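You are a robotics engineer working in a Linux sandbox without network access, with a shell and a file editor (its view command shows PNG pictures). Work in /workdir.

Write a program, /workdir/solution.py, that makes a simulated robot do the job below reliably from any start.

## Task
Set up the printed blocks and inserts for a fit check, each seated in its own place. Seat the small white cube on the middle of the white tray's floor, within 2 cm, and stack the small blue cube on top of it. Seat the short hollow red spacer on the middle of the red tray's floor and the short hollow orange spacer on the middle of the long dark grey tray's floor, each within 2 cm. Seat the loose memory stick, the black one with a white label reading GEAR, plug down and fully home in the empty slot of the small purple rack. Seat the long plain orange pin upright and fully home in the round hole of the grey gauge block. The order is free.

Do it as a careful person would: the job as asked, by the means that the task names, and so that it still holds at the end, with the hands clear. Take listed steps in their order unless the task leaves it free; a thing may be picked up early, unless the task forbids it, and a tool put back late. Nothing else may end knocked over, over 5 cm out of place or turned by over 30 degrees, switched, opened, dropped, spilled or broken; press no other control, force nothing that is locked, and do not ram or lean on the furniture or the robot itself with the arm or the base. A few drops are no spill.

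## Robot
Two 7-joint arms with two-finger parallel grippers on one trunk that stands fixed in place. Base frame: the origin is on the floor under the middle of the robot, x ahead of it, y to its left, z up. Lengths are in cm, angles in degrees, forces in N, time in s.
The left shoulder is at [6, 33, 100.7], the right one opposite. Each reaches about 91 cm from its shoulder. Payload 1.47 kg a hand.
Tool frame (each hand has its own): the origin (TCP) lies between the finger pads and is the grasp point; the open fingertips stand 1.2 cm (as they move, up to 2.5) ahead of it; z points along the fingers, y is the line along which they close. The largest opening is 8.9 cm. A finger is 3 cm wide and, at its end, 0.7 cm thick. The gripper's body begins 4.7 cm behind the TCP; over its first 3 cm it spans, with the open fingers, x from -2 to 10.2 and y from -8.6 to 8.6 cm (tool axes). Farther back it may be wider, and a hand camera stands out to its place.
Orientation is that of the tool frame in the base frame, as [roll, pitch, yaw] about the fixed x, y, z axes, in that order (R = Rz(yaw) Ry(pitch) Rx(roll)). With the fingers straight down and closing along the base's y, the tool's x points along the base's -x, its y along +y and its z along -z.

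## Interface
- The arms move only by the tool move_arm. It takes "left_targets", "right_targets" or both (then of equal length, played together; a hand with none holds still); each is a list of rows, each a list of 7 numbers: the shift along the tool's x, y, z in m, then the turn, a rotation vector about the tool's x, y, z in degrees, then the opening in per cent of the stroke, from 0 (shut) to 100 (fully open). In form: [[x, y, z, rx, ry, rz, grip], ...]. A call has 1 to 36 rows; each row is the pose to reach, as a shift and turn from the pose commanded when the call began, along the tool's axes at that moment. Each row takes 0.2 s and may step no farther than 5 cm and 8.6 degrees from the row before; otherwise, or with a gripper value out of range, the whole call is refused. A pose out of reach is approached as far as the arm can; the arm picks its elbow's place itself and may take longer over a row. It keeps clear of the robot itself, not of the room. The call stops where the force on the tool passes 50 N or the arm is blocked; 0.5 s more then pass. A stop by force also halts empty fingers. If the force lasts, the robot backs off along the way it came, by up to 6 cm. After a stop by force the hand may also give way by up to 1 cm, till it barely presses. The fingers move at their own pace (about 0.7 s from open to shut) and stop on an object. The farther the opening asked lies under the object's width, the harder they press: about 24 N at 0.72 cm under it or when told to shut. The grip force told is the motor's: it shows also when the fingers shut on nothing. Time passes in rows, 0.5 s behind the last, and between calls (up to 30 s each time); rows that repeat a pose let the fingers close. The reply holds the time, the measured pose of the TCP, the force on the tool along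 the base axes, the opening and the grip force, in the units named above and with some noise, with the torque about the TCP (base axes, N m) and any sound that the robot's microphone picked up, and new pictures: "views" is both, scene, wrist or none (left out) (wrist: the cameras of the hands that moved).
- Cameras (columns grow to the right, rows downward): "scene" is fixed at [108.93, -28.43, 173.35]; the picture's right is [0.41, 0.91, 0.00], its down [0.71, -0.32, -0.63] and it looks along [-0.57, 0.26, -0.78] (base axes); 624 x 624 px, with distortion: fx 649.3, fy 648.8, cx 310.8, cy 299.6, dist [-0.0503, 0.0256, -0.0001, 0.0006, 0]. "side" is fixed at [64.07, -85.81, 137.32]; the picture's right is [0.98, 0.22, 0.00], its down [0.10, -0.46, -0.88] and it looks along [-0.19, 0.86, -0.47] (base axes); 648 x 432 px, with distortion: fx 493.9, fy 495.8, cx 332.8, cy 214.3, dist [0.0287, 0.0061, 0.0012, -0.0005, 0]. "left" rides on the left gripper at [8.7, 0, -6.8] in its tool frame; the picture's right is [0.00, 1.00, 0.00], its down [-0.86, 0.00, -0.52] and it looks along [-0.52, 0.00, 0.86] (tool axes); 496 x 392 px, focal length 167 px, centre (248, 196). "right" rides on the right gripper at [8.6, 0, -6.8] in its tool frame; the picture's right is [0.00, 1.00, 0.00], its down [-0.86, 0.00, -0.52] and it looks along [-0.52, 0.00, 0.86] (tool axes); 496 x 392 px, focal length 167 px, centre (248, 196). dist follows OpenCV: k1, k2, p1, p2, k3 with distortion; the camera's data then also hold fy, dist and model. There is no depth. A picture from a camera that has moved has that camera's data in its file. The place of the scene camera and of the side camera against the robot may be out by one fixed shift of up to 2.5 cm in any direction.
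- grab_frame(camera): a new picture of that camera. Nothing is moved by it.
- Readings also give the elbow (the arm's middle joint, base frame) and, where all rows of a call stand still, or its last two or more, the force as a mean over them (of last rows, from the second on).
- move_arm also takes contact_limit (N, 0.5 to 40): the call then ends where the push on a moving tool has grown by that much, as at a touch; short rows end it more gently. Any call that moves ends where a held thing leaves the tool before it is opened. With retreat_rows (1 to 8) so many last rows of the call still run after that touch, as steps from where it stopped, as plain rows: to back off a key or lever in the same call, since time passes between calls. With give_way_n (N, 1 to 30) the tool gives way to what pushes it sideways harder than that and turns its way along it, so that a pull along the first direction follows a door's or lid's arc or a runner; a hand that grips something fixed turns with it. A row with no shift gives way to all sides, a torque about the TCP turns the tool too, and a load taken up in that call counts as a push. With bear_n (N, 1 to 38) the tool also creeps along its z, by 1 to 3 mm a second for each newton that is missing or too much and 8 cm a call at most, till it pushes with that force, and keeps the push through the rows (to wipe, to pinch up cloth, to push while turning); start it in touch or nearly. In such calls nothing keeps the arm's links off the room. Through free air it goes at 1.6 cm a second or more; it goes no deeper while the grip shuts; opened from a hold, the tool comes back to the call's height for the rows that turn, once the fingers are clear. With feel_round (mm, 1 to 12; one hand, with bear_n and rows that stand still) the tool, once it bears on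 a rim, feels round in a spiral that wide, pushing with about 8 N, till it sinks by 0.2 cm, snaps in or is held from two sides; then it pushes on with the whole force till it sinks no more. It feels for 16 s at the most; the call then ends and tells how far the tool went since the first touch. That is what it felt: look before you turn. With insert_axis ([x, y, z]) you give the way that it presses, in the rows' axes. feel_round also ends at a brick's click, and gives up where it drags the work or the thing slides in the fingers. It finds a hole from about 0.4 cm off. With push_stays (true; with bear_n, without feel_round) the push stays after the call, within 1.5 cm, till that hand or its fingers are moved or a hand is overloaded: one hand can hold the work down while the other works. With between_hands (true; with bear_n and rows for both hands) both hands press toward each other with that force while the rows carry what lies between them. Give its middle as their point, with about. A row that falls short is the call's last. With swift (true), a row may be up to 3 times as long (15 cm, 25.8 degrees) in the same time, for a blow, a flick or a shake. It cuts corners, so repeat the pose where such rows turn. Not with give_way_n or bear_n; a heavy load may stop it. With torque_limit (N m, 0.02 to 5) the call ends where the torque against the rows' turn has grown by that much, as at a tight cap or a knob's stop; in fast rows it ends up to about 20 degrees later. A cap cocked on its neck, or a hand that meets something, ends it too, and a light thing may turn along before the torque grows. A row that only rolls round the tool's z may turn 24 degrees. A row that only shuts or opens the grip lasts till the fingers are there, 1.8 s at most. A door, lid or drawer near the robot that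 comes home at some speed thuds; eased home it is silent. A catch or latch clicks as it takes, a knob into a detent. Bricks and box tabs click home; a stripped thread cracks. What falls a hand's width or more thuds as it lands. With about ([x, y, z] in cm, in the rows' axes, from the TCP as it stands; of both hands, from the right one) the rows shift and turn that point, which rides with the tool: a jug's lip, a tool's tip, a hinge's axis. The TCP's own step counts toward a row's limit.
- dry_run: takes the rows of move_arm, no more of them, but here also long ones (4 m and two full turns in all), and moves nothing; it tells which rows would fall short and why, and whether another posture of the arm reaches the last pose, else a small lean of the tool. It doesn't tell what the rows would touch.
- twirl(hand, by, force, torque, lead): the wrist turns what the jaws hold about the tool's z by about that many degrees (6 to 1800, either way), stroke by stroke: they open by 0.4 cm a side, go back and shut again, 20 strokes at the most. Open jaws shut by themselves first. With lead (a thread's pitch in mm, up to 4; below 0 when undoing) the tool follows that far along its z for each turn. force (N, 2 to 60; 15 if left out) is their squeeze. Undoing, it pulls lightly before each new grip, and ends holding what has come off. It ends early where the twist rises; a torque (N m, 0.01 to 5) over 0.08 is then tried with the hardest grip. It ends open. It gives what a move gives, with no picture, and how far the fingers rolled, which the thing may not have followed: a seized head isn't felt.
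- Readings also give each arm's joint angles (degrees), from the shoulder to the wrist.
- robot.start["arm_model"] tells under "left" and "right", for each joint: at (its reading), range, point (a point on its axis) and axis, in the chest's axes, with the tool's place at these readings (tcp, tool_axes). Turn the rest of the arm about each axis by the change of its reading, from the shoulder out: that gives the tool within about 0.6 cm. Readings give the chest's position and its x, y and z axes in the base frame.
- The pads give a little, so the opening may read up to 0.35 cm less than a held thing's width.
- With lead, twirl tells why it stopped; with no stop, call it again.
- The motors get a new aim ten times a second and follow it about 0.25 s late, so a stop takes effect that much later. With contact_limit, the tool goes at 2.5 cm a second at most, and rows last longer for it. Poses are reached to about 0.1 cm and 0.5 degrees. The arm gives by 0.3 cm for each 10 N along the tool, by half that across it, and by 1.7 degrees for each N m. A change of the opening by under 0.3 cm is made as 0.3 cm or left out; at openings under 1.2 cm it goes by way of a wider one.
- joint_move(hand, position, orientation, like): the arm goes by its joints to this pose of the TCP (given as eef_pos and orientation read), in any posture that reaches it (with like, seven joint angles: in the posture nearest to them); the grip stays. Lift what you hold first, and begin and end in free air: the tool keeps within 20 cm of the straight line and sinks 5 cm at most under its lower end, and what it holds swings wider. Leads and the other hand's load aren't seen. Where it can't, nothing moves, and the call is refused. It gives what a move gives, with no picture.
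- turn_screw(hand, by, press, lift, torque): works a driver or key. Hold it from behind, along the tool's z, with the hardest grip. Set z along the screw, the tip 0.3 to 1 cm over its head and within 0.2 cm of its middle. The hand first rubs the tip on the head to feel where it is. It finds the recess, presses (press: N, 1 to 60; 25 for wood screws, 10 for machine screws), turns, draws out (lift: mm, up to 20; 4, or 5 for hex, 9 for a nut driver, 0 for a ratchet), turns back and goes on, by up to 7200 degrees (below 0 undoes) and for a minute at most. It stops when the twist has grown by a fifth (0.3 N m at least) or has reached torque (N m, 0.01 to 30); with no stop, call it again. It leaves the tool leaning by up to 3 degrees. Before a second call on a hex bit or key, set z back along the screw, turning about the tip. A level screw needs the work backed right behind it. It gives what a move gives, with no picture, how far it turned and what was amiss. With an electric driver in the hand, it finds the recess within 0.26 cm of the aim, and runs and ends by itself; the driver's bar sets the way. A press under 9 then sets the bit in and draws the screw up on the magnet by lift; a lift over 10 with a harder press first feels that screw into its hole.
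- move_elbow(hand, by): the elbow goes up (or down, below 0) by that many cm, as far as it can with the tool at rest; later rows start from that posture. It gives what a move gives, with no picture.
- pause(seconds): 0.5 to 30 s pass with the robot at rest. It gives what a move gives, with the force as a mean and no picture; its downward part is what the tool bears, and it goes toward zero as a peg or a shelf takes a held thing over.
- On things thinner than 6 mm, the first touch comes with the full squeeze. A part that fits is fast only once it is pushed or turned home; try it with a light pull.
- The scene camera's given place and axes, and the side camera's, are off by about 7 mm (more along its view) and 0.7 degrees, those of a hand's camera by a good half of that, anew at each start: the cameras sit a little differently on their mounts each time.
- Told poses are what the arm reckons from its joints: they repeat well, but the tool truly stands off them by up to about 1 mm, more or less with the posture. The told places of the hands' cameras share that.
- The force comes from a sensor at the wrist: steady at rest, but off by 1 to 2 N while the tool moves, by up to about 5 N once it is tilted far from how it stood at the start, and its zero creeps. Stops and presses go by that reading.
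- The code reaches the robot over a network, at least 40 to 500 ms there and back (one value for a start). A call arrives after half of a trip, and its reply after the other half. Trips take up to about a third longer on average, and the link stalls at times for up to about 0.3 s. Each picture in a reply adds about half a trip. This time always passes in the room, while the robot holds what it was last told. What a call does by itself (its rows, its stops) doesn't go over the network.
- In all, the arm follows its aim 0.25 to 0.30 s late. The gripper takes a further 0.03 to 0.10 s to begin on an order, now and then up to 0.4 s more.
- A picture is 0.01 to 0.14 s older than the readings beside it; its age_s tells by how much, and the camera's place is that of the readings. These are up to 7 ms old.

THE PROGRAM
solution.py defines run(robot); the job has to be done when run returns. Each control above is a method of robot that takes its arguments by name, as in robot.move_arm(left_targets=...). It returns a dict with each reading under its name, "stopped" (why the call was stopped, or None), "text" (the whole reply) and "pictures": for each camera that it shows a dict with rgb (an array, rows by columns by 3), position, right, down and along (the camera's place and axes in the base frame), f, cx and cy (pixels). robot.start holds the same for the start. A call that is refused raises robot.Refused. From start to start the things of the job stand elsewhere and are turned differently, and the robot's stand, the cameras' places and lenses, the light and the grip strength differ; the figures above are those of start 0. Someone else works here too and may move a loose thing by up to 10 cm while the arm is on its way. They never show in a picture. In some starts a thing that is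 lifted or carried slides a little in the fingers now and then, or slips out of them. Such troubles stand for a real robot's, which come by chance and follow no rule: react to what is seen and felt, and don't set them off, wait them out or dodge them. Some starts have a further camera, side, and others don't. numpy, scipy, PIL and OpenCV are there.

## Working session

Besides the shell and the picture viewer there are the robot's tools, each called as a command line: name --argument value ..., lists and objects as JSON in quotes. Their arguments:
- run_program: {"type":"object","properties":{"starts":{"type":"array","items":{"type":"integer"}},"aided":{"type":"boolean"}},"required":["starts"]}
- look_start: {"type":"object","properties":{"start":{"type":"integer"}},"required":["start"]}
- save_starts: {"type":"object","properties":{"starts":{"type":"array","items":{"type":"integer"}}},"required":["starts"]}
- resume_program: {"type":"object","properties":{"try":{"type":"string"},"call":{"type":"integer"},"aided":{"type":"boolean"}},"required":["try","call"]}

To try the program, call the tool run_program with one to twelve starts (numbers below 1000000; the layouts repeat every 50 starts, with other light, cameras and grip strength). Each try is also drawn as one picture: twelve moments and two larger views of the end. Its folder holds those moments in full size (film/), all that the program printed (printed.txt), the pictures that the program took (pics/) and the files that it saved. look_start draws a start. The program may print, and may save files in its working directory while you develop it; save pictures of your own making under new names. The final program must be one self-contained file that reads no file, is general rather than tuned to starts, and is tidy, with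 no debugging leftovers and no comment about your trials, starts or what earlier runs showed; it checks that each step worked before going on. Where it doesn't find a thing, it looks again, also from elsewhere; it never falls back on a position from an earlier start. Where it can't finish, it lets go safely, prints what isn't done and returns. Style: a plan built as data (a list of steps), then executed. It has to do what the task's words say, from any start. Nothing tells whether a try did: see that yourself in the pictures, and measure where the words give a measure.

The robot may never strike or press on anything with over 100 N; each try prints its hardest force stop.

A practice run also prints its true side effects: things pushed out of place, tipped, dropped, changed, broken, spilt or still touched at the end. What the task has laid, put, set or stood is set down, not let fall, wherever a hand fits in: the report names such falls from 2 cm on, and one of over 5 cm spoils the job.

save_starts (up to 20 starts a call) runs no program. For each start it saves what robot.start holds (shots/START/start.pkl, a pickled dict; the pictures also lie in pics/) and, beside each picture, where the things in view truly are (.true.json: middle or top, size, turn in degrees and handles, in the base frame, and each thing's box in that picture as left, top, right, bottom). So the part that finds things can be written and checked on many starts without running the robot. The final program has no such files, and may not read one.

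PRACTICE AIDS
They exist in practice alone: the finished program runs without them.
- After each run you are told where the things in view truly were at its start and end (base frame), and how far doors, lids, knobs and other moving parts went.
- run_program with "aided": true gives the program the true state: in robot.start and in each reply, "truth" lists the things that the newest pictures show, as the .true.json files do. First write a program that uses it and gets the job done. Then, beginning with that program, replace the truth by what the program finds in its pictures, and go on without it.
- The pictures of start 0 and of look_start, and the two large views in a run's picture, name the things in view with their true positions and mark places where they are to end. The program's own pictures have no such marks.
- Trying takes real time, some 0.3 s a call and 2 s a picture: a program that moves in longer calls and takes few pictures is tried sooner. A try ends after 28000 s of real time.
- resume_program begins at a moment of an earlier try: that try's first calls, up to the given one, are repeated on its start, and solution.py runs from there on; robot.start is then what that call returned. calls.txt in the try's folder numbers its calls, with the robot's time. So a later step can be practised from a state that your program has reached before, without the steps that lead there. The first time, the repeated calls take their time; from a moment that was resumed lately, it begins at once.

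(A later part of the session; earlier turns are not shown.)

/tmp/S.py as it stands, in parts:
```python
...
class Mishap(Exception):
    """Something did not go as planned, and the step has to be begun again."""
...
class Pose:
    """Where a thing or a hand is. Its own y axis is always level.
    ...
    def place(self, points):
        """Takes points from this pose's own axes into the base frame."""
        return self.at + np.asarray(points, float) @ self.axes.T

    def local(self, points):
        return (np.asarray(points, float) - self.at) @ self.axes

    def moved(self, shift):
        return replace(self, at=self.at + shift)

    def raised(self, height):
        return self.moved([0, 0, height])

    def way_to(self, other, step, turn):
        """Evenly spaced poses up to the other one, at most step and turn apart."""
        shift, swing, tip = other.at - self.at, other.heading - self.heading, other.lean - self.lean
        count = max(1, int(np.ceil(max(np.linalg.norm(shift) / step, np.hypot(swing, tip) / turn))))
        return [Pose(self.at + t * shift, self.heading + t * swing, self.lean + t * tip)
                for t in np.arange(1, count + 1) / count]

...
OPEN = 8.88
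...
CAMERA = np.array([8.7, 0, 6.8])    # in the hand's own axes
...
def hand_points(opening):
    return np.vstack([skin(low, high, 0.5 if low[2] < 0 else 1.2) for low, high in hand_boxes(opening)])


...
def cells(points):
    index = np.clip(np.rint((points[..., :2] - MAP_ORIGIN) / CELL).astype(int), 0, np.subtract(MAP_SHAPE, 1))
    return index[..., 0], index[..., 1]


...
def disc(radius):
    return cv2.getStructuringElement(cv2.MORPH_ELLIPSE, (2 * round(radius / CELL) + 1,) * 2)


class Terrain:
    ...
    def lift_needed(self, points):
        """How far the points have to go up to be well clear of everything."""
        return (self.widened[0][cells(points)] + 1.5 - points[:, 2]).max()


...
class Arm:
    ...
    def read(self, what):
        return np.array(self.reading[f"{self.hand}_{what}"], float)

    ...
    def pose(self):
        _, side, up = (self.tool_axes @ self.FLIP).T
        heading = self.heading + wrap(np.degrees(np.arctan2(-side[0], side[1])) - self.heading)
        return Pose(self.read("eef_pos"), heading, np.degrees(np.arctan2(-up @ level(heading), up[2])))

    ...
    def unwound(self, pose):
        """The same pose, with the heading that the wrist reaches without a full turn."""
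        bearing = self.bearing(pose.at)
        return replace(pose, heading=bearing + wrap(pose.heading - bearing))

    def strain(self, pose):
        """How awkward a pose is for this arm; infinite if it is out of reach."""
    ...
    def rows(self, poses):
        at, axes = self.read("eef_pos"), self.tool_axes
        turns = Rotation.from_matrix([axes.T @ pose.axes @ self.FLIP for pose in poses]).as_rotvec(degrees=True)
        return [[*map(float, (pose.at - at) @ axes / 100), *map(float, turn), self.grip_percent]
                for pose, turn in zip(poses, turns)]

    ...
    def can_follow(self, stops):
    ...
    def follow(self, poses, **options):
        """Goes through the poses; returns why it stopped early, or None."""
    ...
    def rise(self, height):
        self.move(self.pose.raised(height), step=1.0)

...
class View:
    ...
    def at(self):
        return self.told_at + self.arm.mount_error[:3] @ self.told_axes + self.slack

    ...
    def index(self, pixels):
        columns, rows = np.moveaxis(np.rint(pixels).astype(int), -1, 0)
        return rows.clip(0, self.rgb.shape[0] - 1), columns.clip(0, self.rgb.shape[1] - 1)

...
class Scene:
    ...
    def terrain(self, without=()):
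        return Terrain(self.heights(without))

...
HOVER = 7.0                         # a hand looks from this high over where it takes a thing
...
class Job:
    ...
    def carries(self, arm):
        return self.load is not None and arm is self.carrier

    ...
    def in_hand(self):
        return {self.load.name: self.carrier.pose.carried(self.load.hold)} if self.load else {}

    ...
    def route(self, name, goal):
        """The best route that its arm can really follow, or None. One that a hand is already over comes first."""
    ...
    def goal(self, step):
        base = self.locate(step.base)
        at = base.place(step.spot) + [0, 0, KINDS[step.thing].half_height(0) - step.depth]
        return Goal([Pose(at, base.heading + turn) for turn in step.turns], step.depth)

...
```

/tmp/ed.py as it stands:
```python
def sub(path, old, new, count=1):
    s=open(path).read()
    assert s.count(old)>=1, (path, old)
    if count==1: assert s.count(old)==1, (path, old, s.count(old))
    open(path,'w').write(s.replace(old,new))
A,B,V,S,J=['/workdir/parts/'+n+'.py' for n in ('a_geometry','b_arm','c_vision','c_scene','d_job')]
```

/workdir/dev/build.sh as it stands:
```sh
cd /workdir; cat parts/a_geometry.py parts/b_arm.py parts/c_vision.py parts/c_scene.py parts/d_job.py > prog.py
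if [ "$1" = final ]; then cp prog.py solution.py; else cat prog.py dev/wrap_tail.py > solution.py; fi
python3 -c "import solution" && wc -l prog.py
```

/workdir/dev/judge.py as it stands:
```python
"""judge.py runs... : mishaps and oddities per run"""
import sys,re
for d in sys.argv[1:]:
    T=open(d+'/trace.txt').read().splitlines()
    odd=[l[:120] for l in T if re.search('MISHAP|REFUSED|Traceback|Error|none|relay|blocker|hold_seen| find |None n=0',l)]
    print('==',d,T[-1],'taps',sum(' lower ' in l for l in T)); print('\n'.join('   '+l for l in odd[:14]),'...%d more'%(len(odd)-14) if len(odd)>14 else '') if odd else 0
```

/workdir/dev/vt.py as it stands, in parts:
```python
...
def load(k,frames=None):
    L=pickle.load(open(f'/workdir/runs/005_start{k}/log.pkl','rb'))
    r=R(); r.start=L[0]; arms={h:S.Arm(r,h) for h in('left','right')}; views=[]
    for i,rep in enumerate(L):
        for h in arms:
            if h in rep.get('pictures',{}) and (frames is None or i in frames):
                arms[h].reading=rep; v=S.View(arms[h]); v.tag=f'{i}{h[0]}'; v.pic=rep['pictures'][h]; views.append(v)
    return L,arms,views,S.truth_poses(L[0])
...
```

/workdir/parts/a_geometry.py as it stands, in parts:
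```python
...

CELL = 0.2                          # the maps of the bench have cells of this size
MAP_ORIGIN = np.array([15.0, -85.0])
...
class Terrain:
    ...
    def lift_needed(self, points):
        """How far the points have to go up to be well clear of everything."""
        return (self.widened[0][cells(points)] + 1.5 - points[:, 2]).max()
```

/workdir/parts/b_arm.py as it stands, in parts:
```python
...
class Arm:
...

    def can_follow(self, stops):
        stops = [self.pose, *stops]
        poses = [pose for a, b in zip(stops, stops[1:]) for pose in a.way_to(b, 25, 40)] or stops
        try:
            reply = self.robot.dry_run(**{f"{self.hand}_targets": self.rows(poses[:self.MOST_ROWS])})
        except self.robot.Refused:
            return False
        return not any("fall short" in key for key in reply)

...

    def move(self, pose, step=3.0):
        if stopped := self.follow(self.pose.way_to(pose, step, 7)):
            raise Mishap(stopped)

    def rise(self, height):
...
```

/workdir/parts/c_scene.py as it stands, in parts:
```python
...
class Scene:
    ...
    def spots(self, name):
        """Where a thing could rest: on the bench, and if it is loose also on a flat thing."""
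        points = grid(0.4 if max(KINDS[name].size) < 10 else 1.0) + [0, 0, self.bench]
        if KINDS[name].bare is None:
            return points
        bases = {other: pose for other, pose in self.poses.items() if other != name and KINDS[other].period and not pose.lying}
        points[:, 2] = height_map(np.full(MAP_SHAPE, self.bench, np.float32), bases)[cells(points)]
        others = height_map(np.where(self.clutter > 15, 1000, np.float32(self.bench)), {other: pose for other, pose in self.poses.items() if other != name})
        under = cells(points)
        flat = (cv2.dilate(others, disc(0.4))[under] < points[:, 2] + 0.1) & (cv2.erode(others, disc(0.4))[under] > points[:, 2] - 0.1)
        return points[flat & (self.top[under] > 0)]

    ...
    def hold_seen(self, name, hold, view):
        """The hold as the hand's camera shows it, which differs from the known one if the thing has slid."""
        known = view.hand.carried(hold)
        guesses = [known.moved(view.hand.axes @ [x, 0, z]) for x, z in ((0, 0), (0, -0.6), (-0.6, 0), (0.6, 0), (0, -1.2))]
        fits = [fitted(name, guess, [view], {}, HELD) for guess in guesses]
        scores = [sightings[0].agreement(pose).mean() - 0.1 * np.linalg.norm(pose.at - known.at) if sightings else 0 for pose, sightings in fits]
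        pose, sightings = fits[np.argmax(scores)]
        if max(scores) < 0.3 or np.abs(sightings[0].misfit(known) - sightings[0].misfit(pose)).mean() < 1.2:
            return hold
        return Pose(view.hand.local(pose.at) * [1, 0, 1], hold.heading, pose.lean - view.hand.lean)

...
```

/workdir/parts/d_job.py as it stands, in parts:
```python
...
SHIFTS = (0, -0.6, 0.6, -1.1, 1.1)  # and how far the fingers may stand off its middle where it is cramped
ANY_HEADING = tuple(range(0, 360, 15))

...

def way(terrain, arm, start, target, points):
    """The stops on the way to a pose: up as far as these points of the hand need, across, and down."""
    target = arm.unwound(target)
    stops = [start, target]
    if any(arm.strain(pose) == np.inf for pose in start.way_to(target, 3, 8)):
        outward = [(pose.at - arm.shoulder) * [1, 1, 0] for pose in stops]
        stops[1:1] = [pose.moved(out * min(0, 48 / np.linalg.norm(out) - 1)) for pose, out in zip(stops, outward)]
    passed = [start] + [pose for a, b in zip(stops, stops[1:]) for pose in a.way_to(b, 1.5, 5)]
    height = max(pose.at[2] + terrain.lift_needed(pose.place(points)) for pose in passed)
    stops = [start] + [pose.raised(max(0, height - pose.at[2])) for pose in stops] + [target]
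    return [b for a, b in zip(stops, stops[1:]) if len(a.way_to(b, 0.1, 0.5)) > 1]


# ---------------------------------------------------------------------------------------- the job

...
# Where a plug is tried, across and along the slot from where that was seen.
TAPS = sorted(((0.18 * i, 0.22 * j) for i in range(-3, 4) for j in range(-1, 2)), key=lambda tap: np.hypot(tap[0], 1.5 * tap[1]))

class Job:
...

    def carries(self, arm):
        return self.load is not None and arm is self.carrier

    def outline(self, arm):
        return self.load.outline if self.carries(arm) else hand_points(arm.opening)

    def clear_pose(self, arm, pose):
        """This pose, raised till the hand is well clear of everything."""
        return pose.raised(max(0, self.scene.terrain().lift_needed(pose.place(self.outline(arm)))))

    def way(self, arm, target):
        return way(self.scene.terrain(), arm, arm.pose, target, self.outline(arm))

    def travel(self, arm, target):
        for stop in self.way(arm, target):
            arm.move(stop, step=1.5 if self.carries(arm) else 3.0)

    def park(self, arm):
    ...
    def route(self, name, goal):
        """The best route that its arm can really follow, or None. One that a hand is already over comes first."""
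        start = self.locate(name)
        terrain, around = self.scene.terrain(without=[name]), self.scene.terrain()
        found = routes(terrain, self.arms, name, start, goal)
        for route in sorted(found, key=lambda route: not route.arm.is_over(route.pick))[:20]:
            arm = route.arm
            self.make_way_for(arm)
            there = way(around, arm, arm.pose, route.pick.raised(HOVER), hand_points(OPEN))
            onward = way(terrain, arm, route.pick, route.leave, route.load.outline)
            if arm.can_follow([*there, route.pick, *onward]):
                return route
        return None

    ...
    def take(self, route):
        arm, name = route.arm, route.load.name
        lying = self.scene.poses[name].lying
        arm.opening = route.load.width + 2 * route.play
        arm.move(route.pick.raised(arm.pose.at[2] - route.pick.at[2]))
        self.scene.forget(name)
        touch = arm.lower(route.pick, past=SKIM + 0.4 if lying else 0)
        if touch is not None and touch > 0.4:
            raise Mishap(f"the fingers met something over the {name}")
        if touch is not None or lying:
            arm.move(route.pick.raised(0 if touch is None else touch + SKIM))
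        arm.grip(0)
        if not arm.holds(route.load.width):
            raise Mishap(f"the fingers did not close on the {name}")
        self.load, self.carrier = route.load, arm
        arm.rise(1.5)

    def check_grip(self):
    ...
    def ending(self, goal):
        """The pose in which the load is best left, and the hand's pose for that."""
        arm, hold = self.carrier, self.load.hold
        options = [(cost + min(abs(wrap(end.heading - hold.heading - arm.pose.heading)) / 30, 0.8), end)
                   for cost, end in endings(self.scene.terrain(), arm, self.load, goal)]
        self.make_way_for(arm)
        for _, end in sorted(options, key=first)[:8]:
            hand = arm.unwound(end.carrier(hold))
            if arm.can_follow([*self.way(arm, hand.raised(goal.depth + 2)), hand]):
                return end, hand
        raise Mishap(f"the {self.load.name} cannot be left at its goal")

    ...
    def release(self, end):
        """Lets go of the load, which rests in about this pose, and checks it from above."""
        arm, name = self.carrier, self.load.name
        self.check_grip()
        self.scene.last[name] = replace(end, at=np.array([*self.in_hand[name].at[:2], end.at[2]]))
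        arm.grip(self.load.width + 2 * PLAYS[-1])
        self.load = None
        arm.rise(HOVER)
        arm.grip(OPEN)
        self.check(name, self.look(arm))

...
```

View /workdir/g.png

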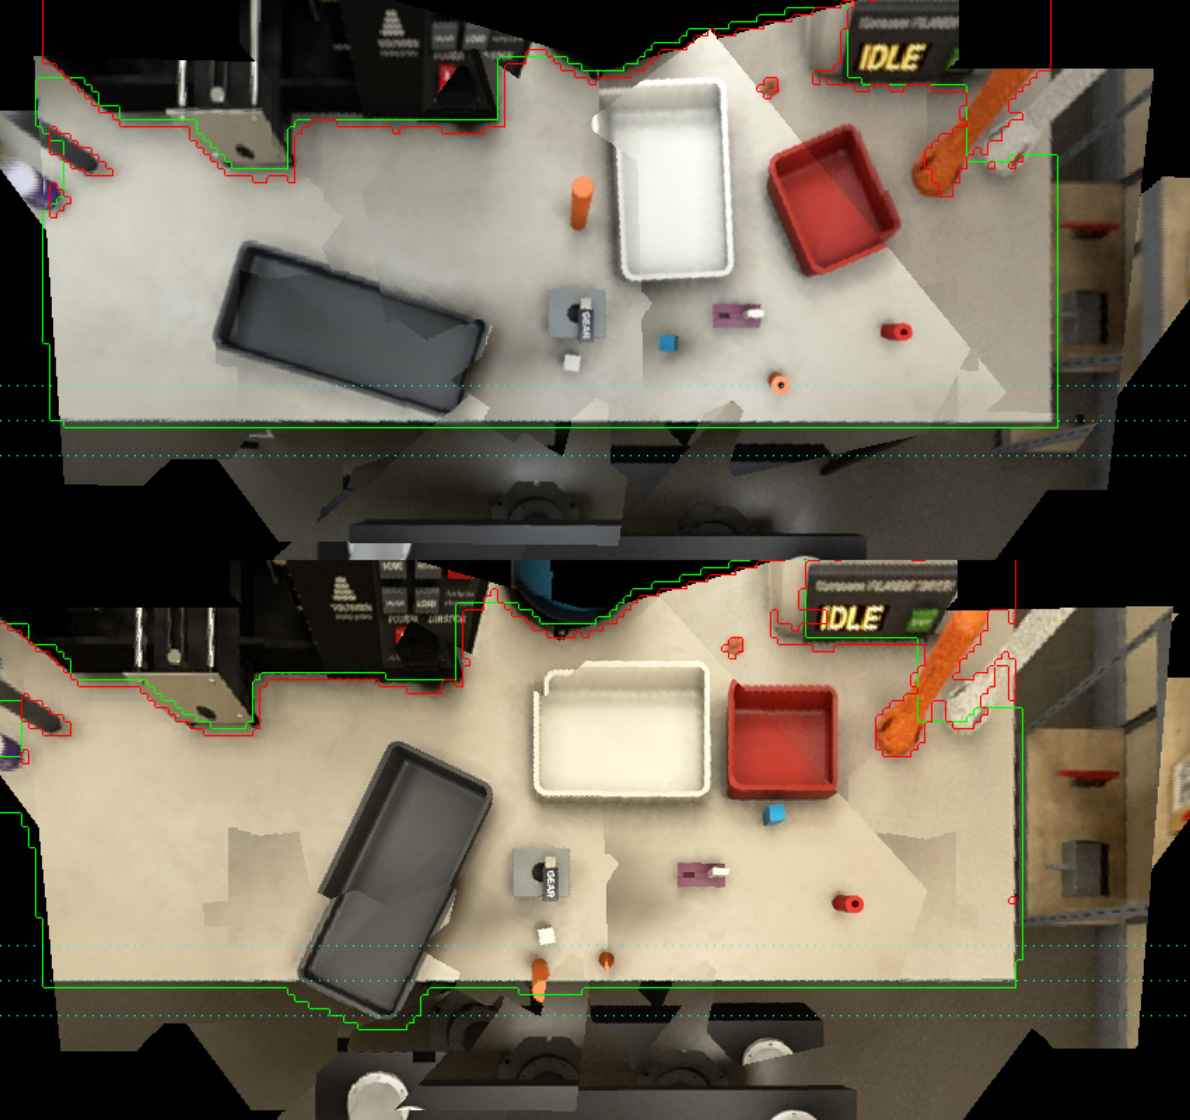

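```bash
cd /workdir && cat > /tmp/p1.py <<'EOF'
exec(open('/tmp/ed.py').read())
s=open(J).read()
i=s.index('def way(terrain'); j=s.index('# ---------------------------------------------------------------------------------------- the job')
s=s[:i]+'''def drawn_in(arm, pose):
    """This pose, brought to where the arm reaches it at any lean, but kept over the bench."""
    out = (pose.at - arm.shoulder) * [1, 1, 0]
    ahead = max(out[0] * min(1, EASY_REACH / np.linalg.norm(out)), min(out[0], 0.75 * EASY_REACH))
    aside = np.sign(out[1]) * min(abs(out[1]), np.sqrt(max(0, EASY_REACH ** 2 - ahead ** 2)))
    return pose.moved([ahead, aside, 0] - out)


def way(terrain, arm, start, target, load=None):
    """The poses on the way to a target, clear of everything.

    An empty hand crosses at one height. A load goes slowly, and only as high as it must, so that a fall is short.
    """
    points, pace, slope = (load.outline, 1.5, 0.6) if load else (hand_points(OPEN), 3.0, 0)

    def through(*stops):
        return [pose for a, b in zip(stops, stops[1:]) for pose in a.way_to(b, pace, 6)]

    target = arm.unwound(target)
    across = [start, *through(start, target)]
    if any(arm.strain(pose) == np.inf for pose in across):
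        across = [start, *through(start, drawn_in(arm, start), drawn_in(arm, target), target)]
    needed = np.array([pose.at[2] + terrain.lift_needed(pose.place(points)) for pose in across])
    order = np.arange(len(across))
    heights = (needed - slope * pace * abs(order - order[:, None])).max(1)
    across = [pose.raised(max(0, height - pose.at[2])) for pose, height in zip(across, heights)]
    return through(start, across[0]) + across[1:] + through(across[-1], target)


'''+s[j:]
open(J,'w').write(s)
sub(J,"ANY_HEADING = tuple(range(0, 360, 15))","EASY_REACH = 48.0                   # so far from its shoulder, a hand can lean any way\nANY_HEADING = tuple(range(0, 360, 15))")
sub(J,'''    def carries(self, arm):
        return self.load is not None and arm is self.carrier

    def outline(self, arm):
        return self.load.outline if self.carries(arm) else hand_points(arm.opening)

    def clear_pose(self, arm, pose):
        """This pose, raised till the hand is well clear of everything."""
        return pose.raised(max(0, self.scene.terrain().lift_needed(pose.place(self.outline(arm)))))

    def way(self, arm, target):
        return way(self.scene.terrain(), arm, arm.pose, target, self.outline(arm))

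    def travel(self, arm, target):
        for stop in self.way(arm, target):
            arm.move(stop, step=1.5 if self.carries(arm) else 3.0)
''','''    def load_of(self, arm):
        return self.load if arm is self.carrier else None

    def clear_pose(self, arm, pose):
        """This pose, raised till the hand is well clear of everything."""
        points = self.load.outline if self.load_of(arm) else hand_points(OPEN)
        return pose.raised(max(0, self.scene.terrain().lift_needed(pose.place(points))))

    def way(self, arm, target):
        return way(self.scene.terrain(), arm, arm.pose, target, self.load_of(arm))

    def travel(self, arm, target):
        arm.go(self.way(arm, target))
''')
sub(J,'''            there = way(around, arm, arm.pose, route.pick.raised(HOVER), hand_points(OPEN))
            onward = way(terrain, arm, route.pick, route.leave, route.load.outline)
            if arm.can_follow([*there, route.pick, *onward]):''','''            there = way(around, arm, arm.pose, route.pick.raised(HOVER))
            if arm.can_follow(there, [route.pick], way(terrain, arm, route.pick, route.leave, route.load)):''')
sub(J,"arm.can_follow([*self.way(arm, hand.raised(goal.depth + 2)), hand])","arm.can_follow(self.way(arm, hand.raised(goal.depth + 2)), [hand])")
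sub(J,"        arm.rise(1.5)\n","        arm.rise(CLEARANCE)\n")
sub(J,'''        self.scene.last[name] = replace(end, at=np.array([*self.in_hand[name].at[:2], end.at[2]]))
''','''        self.scene.last[name] = end
''')
sub(J,"TAPS = sorted(((0.18 * i, 0.22 * j) for i in range(-3, 4) for j in range(-1, 2)), key=lambda tap: np.hypot(tap[0], 1.5 * tap[1]))",
"TAPS = sorted(((0.18 * i, 0.22 * j) for i in range(-5, 6) for j in range(-1, 2)), key=lambda tap: np.hypot(tap[0], 2 * tap[1]))")
sub(A,"return (self.widened[0][cells(points)] + 1.5 - points[:, 2]).max()","return (self.widened[0][cells(points)] + CLEARANCE - points[:, 2]).max()")
sub(A,"CELL = 0.2                          # the maps","CLEARANCE = 1.3                     # how high over things a hand or its load passes\nCELL = 0.2                          # the maps")
sub(B,'''    def can_follow(self, stops):
        stops = [self.pose, *stops]
        poses = [pose for a, b in zip(stops, stops[1:]) for pose in a.way_to(b, 25, 40)] or stops
        try:
            reply = self.robot.dry_run(**{f"{self.hand}_targets": self.rows(poses[:self.MOST_ROWS])})''','''    def can_follow(self, *legs):
        """Whether it could go through these lists of poses, one after the other."""
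        poses = [pose for leg in legs for pose in leg[::-(1 + len(leg) // 16)][::-1]]
        try:
            reply = self.robot.dry_run(**{f"{self.hand}_targets": self.rows(poses)})''')
sub(B,'''    def move(self, pose, step=3.0):
        if stopped := self.follow(self.pose.way_to(pose, step, 7)):
            raise Mishap(stopped)
''','''    def go(self, poses):
        if stopped := self.follow(poses):
            raise Mishap(stopped)

    def move(self, pose, step=3.0):
        self.go(self.pose.way_to(pose, step, 7))
''')
sub(S,'''        """The hold as the hand's camera shows it, which differs from the known one if the thing has slid."""''',
'''        """The hold as the hand's camera shows it; a slide counts only across the line of sight, where it shows well."""''')
sub(S,'''        return Pose(view.hand.local(pose.at) * [1, 0, 1], hold.heading, pose.lean - view.hand.lean)''',
'''        slide, sight = (view.hand.local(pose.at) - hold.at) * [1, 0, 1], hold.at - CAMERA
        return Pose(hold.at + slide - sight * (slide @ sight) / (sight @ sight), hold.heading, pose.lean - view.hand.lean)''')
sub(S,"return points[flat & (self.top[under] > 0)]","return points[flat & (cv2.dilate(self.top, disc(1))[under] > 0)]")
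EOF
python3 /tmp/p1.py && bash dev/build.sh
```

```text
1563 prog.py
```

run_program --starts '[64,65,66,67,68,69]' --aided true

```text
start 64: the program ran to its end; ended at 973 s after 444 calls; force stops 0; side effects: none; picture: runs/012_start64/film.png
truly, at the start (base frame, cm): printed test cube middle [38.1, 12.3, 91.0], turned -26.0 degrees; finished parts tray top [68.1, 1.1, 90.3], turned 106.0 degrees; printed test cube middle [57.4, -20.9, 91.0], turned -10.0 degrees; printed spacer middle [44.2, -39.7, 91.0], turned 67.0 degrees; scrap tray top [56.7, -35.3, 90.3], turned 90.0 degrees; printed spacer middle [39.4, -19.2, 91.0], turned 43.0 degrees; small prints tray top [50.4, 36.2, 90.3], turned -28.0 degrees; memory stick middle [49.1, 7.0, 93.9], turned -90.0 degrees; left rack slot top [50.0, -13.3, 90.4], turned -90.0 degrees; printed test pin middle [38.1, 6.9, 93.0], turned -167.0 degrees; gauge bore top [50.0, 8.0, 90.5], turned -90.0 degrees; memory stick middle [50.0, -16.7, 93.0], turned -90.0 degrees; stick rack middle [50.0, -15.0, 90.7], turned -90.0 degrees; scrap tray middle [56.7, -35.3, 91.7], turned 90.0 degrees; bore gauge middle [50.0, 8.0, 91.7], turned -90.0 degrees
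truly, at the end (base frame, cm): printed test cube middle [68.1, 1.1, 91.4], turned -29.0 degrees; finished parts tray top [68.1, 1.1, 90.3], turned 106.0 degrees; printed test cube middle [68.1, 1.0, 93.4], turned 1.0 degrees; printed spacer middle [56.7, -35.3, 91.4], turned 68.0 degrees; scrap tray top [56.7, -35.3, 90.3], turned 90.0 degrees; printed spacer middle [50.4, 36.2, 91.4], turned 42.0 degrees; small prints tray top [50.4, 36.2, 90.3], turned -28.0 degrees; memory stick middle [49.1, 7.0, 93.9], turned -90.0 degrees; left rack slot top [50.0, -13.3, 90.4], turned -90.0 degrees; printed test pin middle [38.1, 6.9, 93.0], turned -167.0 degrees; gauge bore top [50.0, 8.0, 90.5], turned -90.0 degrees; small prints tray middle [50.4, 36.2, 91.2], turned -28.0 degrees
truly, parts that move: printer print button slides from 0 (shut) to 2 (open) mm: -0 at the start, -0 to -0 on the way, -0 at the end; printer stop button slides from 0 (shut) to 2 (open) mm: -0 at the start, -0 to -0 on the way, -0 at the end; printer purge button slides from 0 (shut) to 2 (open) mm: -0 at the start, -0 to -0 on the way, -0 at the end; printer load button slides from 0 (shut) to 2 (open) mm: -0 at the start, -0 to -0 on the way, -0 at the end; printer bed out button slides from 0 (shut) to 2 (open) mm: -0 at the start, -0 to -0 on the way, -0 at the end; printer home button slides from 0 (shut) to 2 (open) mm: -0 at the start, -0 to -0 on the way, -0 at the end; printer unload button slides from 0 (shut) to 2 (open) mm: -0 at the start, -0 to -0 on the way, -0 at the end; printer power switch turns from -12 (shut) to 12 (open) degrees: 12 at the start, 12 to 12 on the way, 12 at the end
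orange spacer: the fingers did not close on the orange spacer
stick: the stick is nowhere to be seen
stick: the stick is nowhere to be seen
stick: the stick is nowhere to be seen
stick: the stick is nowhere to be seen
pin: no grip on the pin suits
pin: no grip on the pin suits
pin: no grip on the pin suits
pin: no grip on the pin suits
stick: no grip on the stick suits
stick: no grip on the stick suits
stick: no grip on the stick suits
stick: no grip on the stick suits
pin: no grip on the pin suits
pin: no grip on the pin suits
pin: no grip on the pin suits
pin: no grip on the pin suits
stick: no grip on the stick suits
stick: no grip on the stick suits
stick: no grip on the stick suits
stick: no grip on the stick suits
pin: no grip on the pin suits
pin: no grip on the pin suits
pin: no grip on the pin suits
pin: no grip on the pin suits
Not done: stick, pin.

start 65: the program ran to its end; ended at 416 s after 191 calls; force stops 0; side effects: none; picture: runs/012_start65/film.png
truly, at the start (base frame, cm): printed test cube middle [39.6, 9.1, 91.0], turned -133.0 degrees; finished parts tray top [68.0, 1.5, 90.3], turned -90.0 degrees; printed test cube middle [52.0, 1.5, 91.0], turned -26.0 degrees; printed spacer middle [45.3, -20.2, 91.0], turned -157.0 degrees; scrap tray top [55.3, -36.2, 90.3], turned 99.0 degrees; printed spacer middle [38.3, 2.2, 91.0], turned 63.0 degrees; small prints tray top [58.7, 49.0, 90.3], turned -106.0 degrees; memory stick middle [49.1, 12.0, 93.9], turned -90.0 degrees; left rack slot top [50.0, -8.3, 90.4], turned -90.0 degrees; printed test pin middle [39.9, 16.2, 93.0], turned -64.0 degrees; gauge bore top [50.0, 13.0, 90.5], turned -90.0 degrees; bore gauge middle [50.0, 13.0, 91.7], turned -90.0 degrees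; memory stick middle [50.0, -11.7, 93.0], turned -90.0 degrees; stick rack middle [50.0, -10.0, 90.7], turned -90.0 degrees; printer purge button middle [76.9, 26.5, 105.2], slid to -0.0 (shut 0.0, open 0.2)
truly, at the end (base frame, cm): printed test cube middle [68.1, 1.5, 91.4], turned -135.0 degrees; finished parts tray top [68.0, 1.5, 90.3], turned -90.0 degrees; printed test cube middle [68.2, 1.4, 93.4], turned -29.0 degrees; printed spacer middle [55.3, -36.1, 91.4], turned -162.0 degrees; scrap tray top [55.3, -36.2, 90.3], turned 99.0 degrees; printed spacer middle [58.5, 48.4, 91.4], turned 127.0 degrees; small prints tray top [58.7, 49.0, 90.3], turned -106.0 degrees; memory stick middle [50.0, -8.2, 93.0], turned 91.0 degrees; left rack slot top [50.0, -8.3, 90.4], turned -90.0 degrees; printed test pin middle [50.0, 13.0, 93.5], turned -71.0 degrees; gauge bore top [50.0, 13.0, 90.5], turned -90.0 degrees; small prints tray middle [58.7, 49.0, 91.2], turned -106.0 degrees; scrap tray middle [55.3, -36.2, 91.7], turned 99.0 degrees
truly, parts that move: printer purge button slides from 0 (shut) to 2 (open) mm: -0 at the start, -0 to -0 on the way, -0 at the end; printer print button slides from 0 (shut) to 2 (open) mm: -0 at the start, -0 to -0 on the way, -0 at the end; printer heat button slides from 0 (shut) to 2 (open) mm: -0 at the start, -0 to -0 on the way, -0 at the end; printer stop button slides from 0 (shut) to 2 (open) mm: -0 at the start, -0 to -0 on the way, -0 at the end; printer bed out button slides from 0 (shut) to 2 (open) mm: -0 at the start, -0 to -0 on the way, -0 at the end; printer unload button slides from 0 (shut) to 2 (open) mm: -0 at the start, -0 to -0 on the way, -0 at the end; printer power switch turns from -12 (shut)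 to 12 (open) degrees: 12 at the start, 12 to 12 on the way, 12 at the end; printer home button slides from 0 (shut) to 2 (open) mm: -0 at the start, -0 to -0 on the way, -0 at the end
blue cube: the fingers did not close on the blue cube
Everything is seated.

start 66: the program ran to its end; ended at 361 s after 156 calls; force stops 0; side effects: none; picture: runs/012_start66/film.png
truly, at the start (base frame, cm): printed test cube middle [47.0, 21.0, 91.0], turned -151.0 degrees; finished parts tray top [68.0, 1.5, 90.3], turned -90.0 degrees; printed test cube middle [51.5, 1.1, 91.0], turned -39.0 degrees; printed spacer middle [54.9, -38.4, 91.0], turned 171.0 degrees; scrap tray top [68.7, -20.7, 90.3], turned 163.0 degrees; printed spacer middle [39.8, 2.3, 91.0], turned -95.0 degrees; small prints tray top [44.5, 46.7, 90.3], turned 73.0 degrees; memory stick middle [49.1, 12.0, 93.9], turned -90.0 degrees; left rack slot top [50.0, -8.3, 90.4], turned -90.0 degrees; printed test pin middle [58.8, 17.3, 93.0], turned -154.0 degrees; gauge bore top [50.0, 13.0, 90.5], turned -90.0 degrees; memory stick middle [50.0, -11.7, 93.0], turned -90.0 degrees; stick rack middle [50.0, -10.0, 90.7], turned -90.0 degrees; bore gauge middle [50.0, 13.0, 91.7], turned -90.0 degrees; scrap tray middle [68.7, -20.7, 91.7], turned 163.0 degrees; finished parts tray middle [68.0, 1.5, 91.5], turned -90.0 degrees
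truly, at the end (base frame, cm): printed test cube middle [68.1, 1.6, 91.4], turned -150.0 degrees; finished parts tray top [68.0, 1.5, 90.3], turned -90.0 degrees; printed test cube middle [68.0, 1.5, 93.4], turned -30.0 degrees; printed spacer middle [68.6, -20.6, 91.4], turned 167.0 degrees; scrap tray top [68.7, -20.7, 90.3], turned 163.0 degrees; printed spacer middle [44.4, 46.6, 91.4], turned -47.0 degrees; small prints tray top [44.5, 46.7, 90.3], turned 73.0 degrees; memory stick middle [50.0, -8.4, 93.0], turned 90.0 degrees; left rack slot top [50.0, -8.3, 90.4], turned -90.0 degrees; printed test pin middle [50.2, 12.9, 93.5], turned -152.0 degrees; gauge bore top [50.2, 12.9, 90.5], turned -90.0 degrees; small prints tray middle [44.5, 46.7, 91.2], turned 73.0 degrees
truly, parts that move: printer print button slides from 0 (shut) to 2 (open) mm: -0 at the start, -0 to -0 on the way, -0 at the end; printer purge button slides from 0 (shut) to 2 (open) mm: -0 at the start, -0 to -0 on the way, -0 at the end; printer heat button slides from 0 (shut) to 2 (open) mm: -0 at the start, -0 to -0 on the way, -0 at the end; printer stop button slides from 0 (shut) to 2 (open) mm: -0 at the start, -0 to -0 on the way, -0 at the end; printer load button slides from 0 (shut) to 2 (open) mm: -0 at the start, -0 to -0 on the way, -0 at the end; dryer start button slides from 0 (shut) to 2 (open) mm: -0 at the start, -0 to -0 on the way, -0 at the end; printer unload button slides from 0 (shut) to 2 (open) mm: -0 at the start, -0 to -0 on the way, -0 at the end; printer power switch turns from -12 (shut) to 12 (open) degrees: 12 at the start, 12 to 12 on the way, 12 at the end
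Everything is seated.

start 67: the program ran to its end; ended at 324 s after 160 calls; force stops 0; side effects: none; picture: runs/012_start67/film.png
truly, at the start (base frame, cm): printed test cube middle [38.7, 7.5, 91.0], turned 113.0 degrees; finished parts tray top [63.6, -2.6, 90.3], turned 97.0 degrees; printed test cube middle [47.5, -9.1, 91.0], turned -96.0 degrees; printed spacer middle [44.3, -20.7, 91.0], turned -40.0 degrees; scrap tray top [56.7, -32.7, 90.3], turned -99.0 degrees; printed spacer middle [41.3, -7.1, 91.0], turned 11.0 degrees; small prints tray top [47.7, 43.0, 90.3], turned 172.0 degrees; memory stick middle [49.1, 7.0, 93.9], turned -90.0 degrees; left rack slot top [50.0, -13.3, 90.4], turned -90.0 degrees; printed test pin middle [44.3, 13.5, 93.0], turned 5.0 degrees; gauge bore top [50.0, 8.0, 90.5], turned -90.0 degrees; memory stick middle [50.0, -16.7, 93.0], turned -90.0 degrees; bore gauge middle [50.0, 8.0, 91.7], turned -90.0 degrees; stick rack middle [50.0, -15.0, 90.7], turned -90.0 degrees; scrap tray middle [56.7, -32.7, 91.7], turned -99.0 degrees; small prints tray middle [47.7, 43.0, 91.2], turned 172.0 degrees
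truly, at the end (base frame, cm): printed test cube middle [63.7, -2.5, 91.4], turned 112.0 degrees; finished parts tray top [63.6, -2.6, 90.3], turned 97.0 degrees; printed test cube middle [63.6, -2.5, 93.4], turned -38.0 degrees; printed spacer middle [56.7, -32.6, 91.4], turned -40.0 degrees; scrap tray top [56.7, -32.7, 90.3], turned -99.0 degrees; printed spacer middle [47.7, 42.9, 91.4], turned 17.0 degrees; small prints tray top [47.7, 43.0, 90.3], turned 172.0 degrees; memory stick middle [49.9, -13.4, 93.0], turned 89.0 degrees; left rack slot top [50.0, -13.3, 90.4], turned -90.0 degrees; printed test pin middle [50.0, 7.9, 93.5], turned 9.0 degrees; gauge bore top [50.0, 7.9, 90.5], turned -90.0 degrees; small prints tray middle [47.7, 43.0, 91.2], turned 172.0 degrees
truly, parts that move: printer print button slides from 0 (shut) to 2 (open) mm: -0 at the start, -0 to -0 on the way, -0 at the end; printer heat button slides from 0 (shut) to 2 (open) mm: -0 at the start, -0 to -0 on the way, -0 at the end; printer purge button slides from 0 (shut) to 2 (open) mm: -0 at the start, -0 to -0 on the way, -0 at the end; printer stop button slides from 0 (shut) to 2 (open) mm: -0 at the start, -0 to -0 on the way, -0 at the end; printer power switch turns from -12 (shut) to 12 (open) degrees: 12 at the start, 12 to 12 on the way, 12 at the end; printer unload button slides from 0 (shut) to 2 (open) mm: -0 at the start, -0 to -0 on the way, -0 at the end; printer home button slides from 0 (shut) to 2 (open) mm: -0 at the start, -0 to -0 on the way, -0 at the end
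Everything is seated.

start 68: the program ran to its end; ended at 343 s after 160 calls; force stops 0; side effects: none; picture: runs/012_start68/film.png
truly, at the start (base frame, cm): printed test cube middle [33.6, 19.9, 91.0], turned 5.0 degrees; finished parts tray top [62.5, 5.8, 90.3], turned -93.0 degrees; printed test cube middle [49.8, -12.3, 91.0], turned 90.0 degrees; printed spacer middle [45.8, -44.1, 91.0], turned -5.0 degrees; scrap tray top [57.0, -23.8, 90.3], turned 177.0 degrees; printed spacer middle [36.6, 6.2, 91.0], turned 70.0 degrees; small prints tray top [51.6, 37.6, 90.3], turned -20.0 degrees; memory stick middle [44.1, 7.0, 93.9], turned -90.0 degrees; left rack slot top [45.0, -13.3, 90.4], turned -90.0 degrees; printed test pin middle [36.6, -5.6, 93.0], turned 151.0 degrees; gauge bore top [45.0, 8.0, 90.5], turned -90.0 degrees; memory stick middle [45.0, -16.7, 93.0], turned -90.0 degrees; stick rack middle [45.0, -15.0, 90.7], turned -90.0 degrees; bore gauge middle [45.0, 8.0, 91.7], turned -90.0 degrees; scrap tray middle [57.0, -23.8, 91.7], turned 177.0 degrees; small prints tray middle [51.6, 37.6, 91.2], turned -20.0 degrees
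truly, at the end (base frame, cm): printed test cube middle [62.6, 5.8, 91.4], turned -63.0 degrees; finished parts tray top [62.5, 5.8, 90.3], turned -93.0 degrees; printed test cube middle [62.6, 5.8, 93.4], turned 147.0 degrees; printed spacer middle [57.0, -23.8, 91.4], turned 5.0 degrees; scrap tray top [57.0, -23.8, 90.3], turned 177.0 degrees; printed spacer middle [51.7, 37.6, 91.4], turned 78.0 degrees; small prints tray top [51.6, 37.6, 90.3], turned -20.0 degrees; memory stick middle [45.1, -13.2, 93.0], turned -91.0 degrees; left rack slot top [45.0, -13.3, 90.4], turned -90.0 degrees; printed test pin middle [45.1, 8.0, 93.5], turned 154.0 degrees; gauge bore top [45.1, 8.0, 90.5], turned -90.0 degrees; small prints tray middle [51.6, 37.6, 91.2], turned -20.0 degrees
truly, parts that move: printer print button slides from 0 (shut) to 2 (open) mm: -0 at the start, -0 to -0 on the way, -0 at the end; printer heat button slides from 0 (shut) to 2 (open) mm: -0 at the start, -0 to -0 on the way, -0 at the end; printer purge button slides from 0 (shut) to 2 (open) mm: -0 at the start, -0 to -0 on the way, -0 at the end; printer power switch turns from -12 (shut) to 12 (open) degrees: 12 at the start, 12 to 12 on the way, 12 at the end; printer load button slides from 0 (shut) to 2 (open) mm: -0 at the start, -0 to -0 on the way, -0 at the end; printer unload button slides from 0 (shut) to 2 (open) mm: -0 at the start, -0 to -0 on the way, -0 at the end; printer home button slides from 0 (shut) to 2 (open) mm: -0 at the start, -0 to -0 on the way, -0 at the end; printer stop button slides from 0 (shut) to 2 (open) mm: -0 at the start, -0 to -0 on the way, -0 at the end
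Everything is seated.

start 69: the program ran to its end; ended at 383 s after 167 calls; force stops 0; side effects: none; picture: runs/012_start69/film.png
truly, at the start (base frame, cm): printed test cube middle [41.2, 13.5, 91.0], turned 110.0 degrees; finished parts tray top [73.0, -0.6, 90.3], turned 82.0 degrees; printed test cube middle [46.4, 7.8, 91.0], turned 86.0 degrees; printed spacer middle [60.9, -40.7, 91.0], turned 170.0 degrees; scrap tray top [73.3, -27.3, 90.3], turned 139.0 degrees; printed spacer middle [42.2, -16.7, 91.0], turned -40.0 degrees; small prints tray top [65.2, 42.3, 90.3], turned -56.0 degrees; memory stick middle [54.1, 7.0, 93.9], turned -90.0 degrees; left rack slot top [55.0, -13.3, 90.4], turned -90.0 degrees; printed test pin middle [54.8, -4.3, 93.0], turned 134.0 degrees; gauge bore top [55.0, 8.0, 90.5], turned -90.0 degrees; bore gauge middle [55.0, 8.0, 91.7], turned -90.0 degrees; memory stick middle [55.0, -16.7, 93.0], turned -90.0 degrees; stick rack middle [55.0, -15.0, 90.7], turned -90.0 degrees; finished parts tray middle [73.0, -0.6, 91.5], turned 82.0 degrees
truly, at the end (base frame, cm): printed test cube middle [73.0, -0.6, 91.4], turned 113.0 degrees; finished parts tray top [73.0, -0.6, 90.3], turned 82.0 degrees; printed test cube middle [73.2, -0.5, 93.4], turned 83.0 degrees; printed spacer middle [73.4, -27.3, 91.4], turned 175.0 degrees; printed spacer middle [65.3, 42.3, 91.4], turned 18.0 degrees; small prints tray top [65.2, 42.3, 90.3], turned -56.0 degrees; memory stick middle [55.0, -13.3, 93.0], turned 90.0 degrees; left rack slot top [55.0, -13.3, 90.4], turned -90.0 degrees; printed test pin middle [55.2, 8.0, 93.5], turned 128.0 degrees; gauge bore top [55.2, 8.0, 90.5], turned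 -90.0 degrees
truly, parts that move: printer print button slides from 0 (shut) to 2 (open) mm: -0 at the start, -0 to -0 on the way, -0 at the end; printer stop button slides from 0 (shut) to 2 (open) mm: -0 at the start, -0 to -0 on the way, -0 at the end; printer purge button slides from 0 (shut) to 2 (open) mm: -0 at the start, -0 to -0 on the way, -0 at the end; dryer start button slides from 0 (shut) to 2 (open) mm: -0 at the start, -0 to -0 on the way, -0 at the end; printer power switch turns from -12 (shut) to 12 (open) degrees: 12 at the start, 12 to 12 on the way, 12 at the end; printer unload button slides from 0 (shut) to 2 (open) mm: -0 at the start, -0 to -0 on the way, -0 at the end; printer home button slides from 0 (shut) to 2 (open) mm: -0 at the start, -0 to -0 on the way, -0 at the end; printer load button slides from 0 (shut) to 2 (open) mm: -0 at the start, -0 to -0 on the way, -0 at the end
Everything is seated.
```

```bash
cd /workdir && python3 dev/judge.py runs/012_*; python3 dev/timeline.py runs/012_* | grep -v "force on the tool" | cut -c1-170
```

```text
== runs/012_start64 445 cpu 113 taps 9
   26 hold_seen white cube (-0.50 0.00 -2.27 h0 l-30) -> (-0.41 0.00 -2.36 h0 l-30)
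   81 MISHAP take the fingers did not close on the orange spacer
   94 find orange spacer 0.90 (43.03 -24.27 91.05 h-7 l0) n=2
   121 find stick 0.37 None n=0
   124 find stick 0.30 None n=0
   127 find stick 0.26 None n=0
   130 find stick 0.31 None n=0
   133 find stick 0.41 None n=0
   138 find stick 0.27 None n=0
   141 find stick 0.29 None n=0
   145 find stick 0.25 None n=0
   148 find stick 0.24 None n=0
   148 MISHAP perform the stick is nowhere to be seen
   158 find stick 0.42 None n=0 ...151 more
== runs/012_start65 192 cpu 32 taps 16
   29 hold_seen white cube (-0.50 0.00 -2.27 h0 l-30) -> (-0.43 0.00 -2.34 h0 l-30)
   45 MISHAP take the fingers did not close on the blue cube
   57 find blue cube 0.71 (56.21 -3.57 91.08 h-24 l0) n=2
   137 hold_seen stick (-0.49 0.00 -3.39 h0 l40) -> (-0.37 0.00 -3.50 h0 l40) 
== runs/012_start66 157 cpu 32 taps 14
== runs/012_start67 161 cpu 33 taps 14
== runs/012_start68 161 cpu 32 taps 14
== runs/012_start69 168 cpu 30 taps 14
== runs/012_start64
79   moved O [ 39.4 -19.2  91. ] -> [ 43.  -24.2  91. ] yaw 34.0 tilt 0 hand left [ 39.  -18.6  93.3]
lowest elbow 110.3
== runs/012_start65
43   moved B [52.   1.5 91. ] -> [56.2 -3.6 91. ] yaw -26.0 tilt 0 hand left [51.2  1.8 93.3]
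116 dry left  row 28, 29, 30 (row 28: joint 7 at its end (1 is at the shoulder); short by 0.2 cm and 19.0 degrees; another posture of the arm re
117 dry left  row 28, 29, 30 (row 28: the arm would meet the robot's body; short by 0.2 cm and 21.0 degrees; another posture of the arm reaches 
118 dry left  row 28, 29, 30 (row 28: joint 7 at its end (1 is at the shoulder); short by 0.2 cm and 15.0 degrees; another posture of the arm re
122 dry left  row 23, 24 (row 23: the arm would meet the robot's body; short by 0.1 cm and 12.0 degrees; another posture of the arm reaches the 
123 dry left  row 23, 24 (row 23: the arm would meet the robot's body; short by 0.1 cm and 14.0 degrees; another posture of the arm reaches the 
124 dry left  row 23, 24 (row 23: the arm would meet the robot's body; short by 0.1 cm and 11.0 degrees; another posture of the arm reaches the 
135   slide stick [-0.4 -0.1  3.3] [-0.3  0.1  3.3] tilt 1 move_arm ['right_targets']
lowest elbow 112.6
== runs/012_start66
131 left t 310.0 stopped in row 3 (left hand): it sank and bears again, or is held from [49.8 13.1 96.8] {}
lowest elbow 119.5
== runs/012_start67
lowest elbow 120.4
== runs/012_start68
lowest elbow 120.01
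== runs/012_start69
99 dry left  row 29, 30 (row 29: joint 7 at its end (1 is at the shoulder); short by 0.1 cm and 16.0 degrees; another posture of the arm reache
100 dry left  row 29, 30 (row 29: joint 7 at its end (1 is at the shoulder); short by 0.1 cm and 16.0 degrees; another posture of the arm reache
101 dry left  row 29, 30 (row 29: joint 7 at its end (1 is at the shoulder); short by 0.1 cm and 16.0 degrees; another posture of the arm reache
lowest elbow 116.51
```

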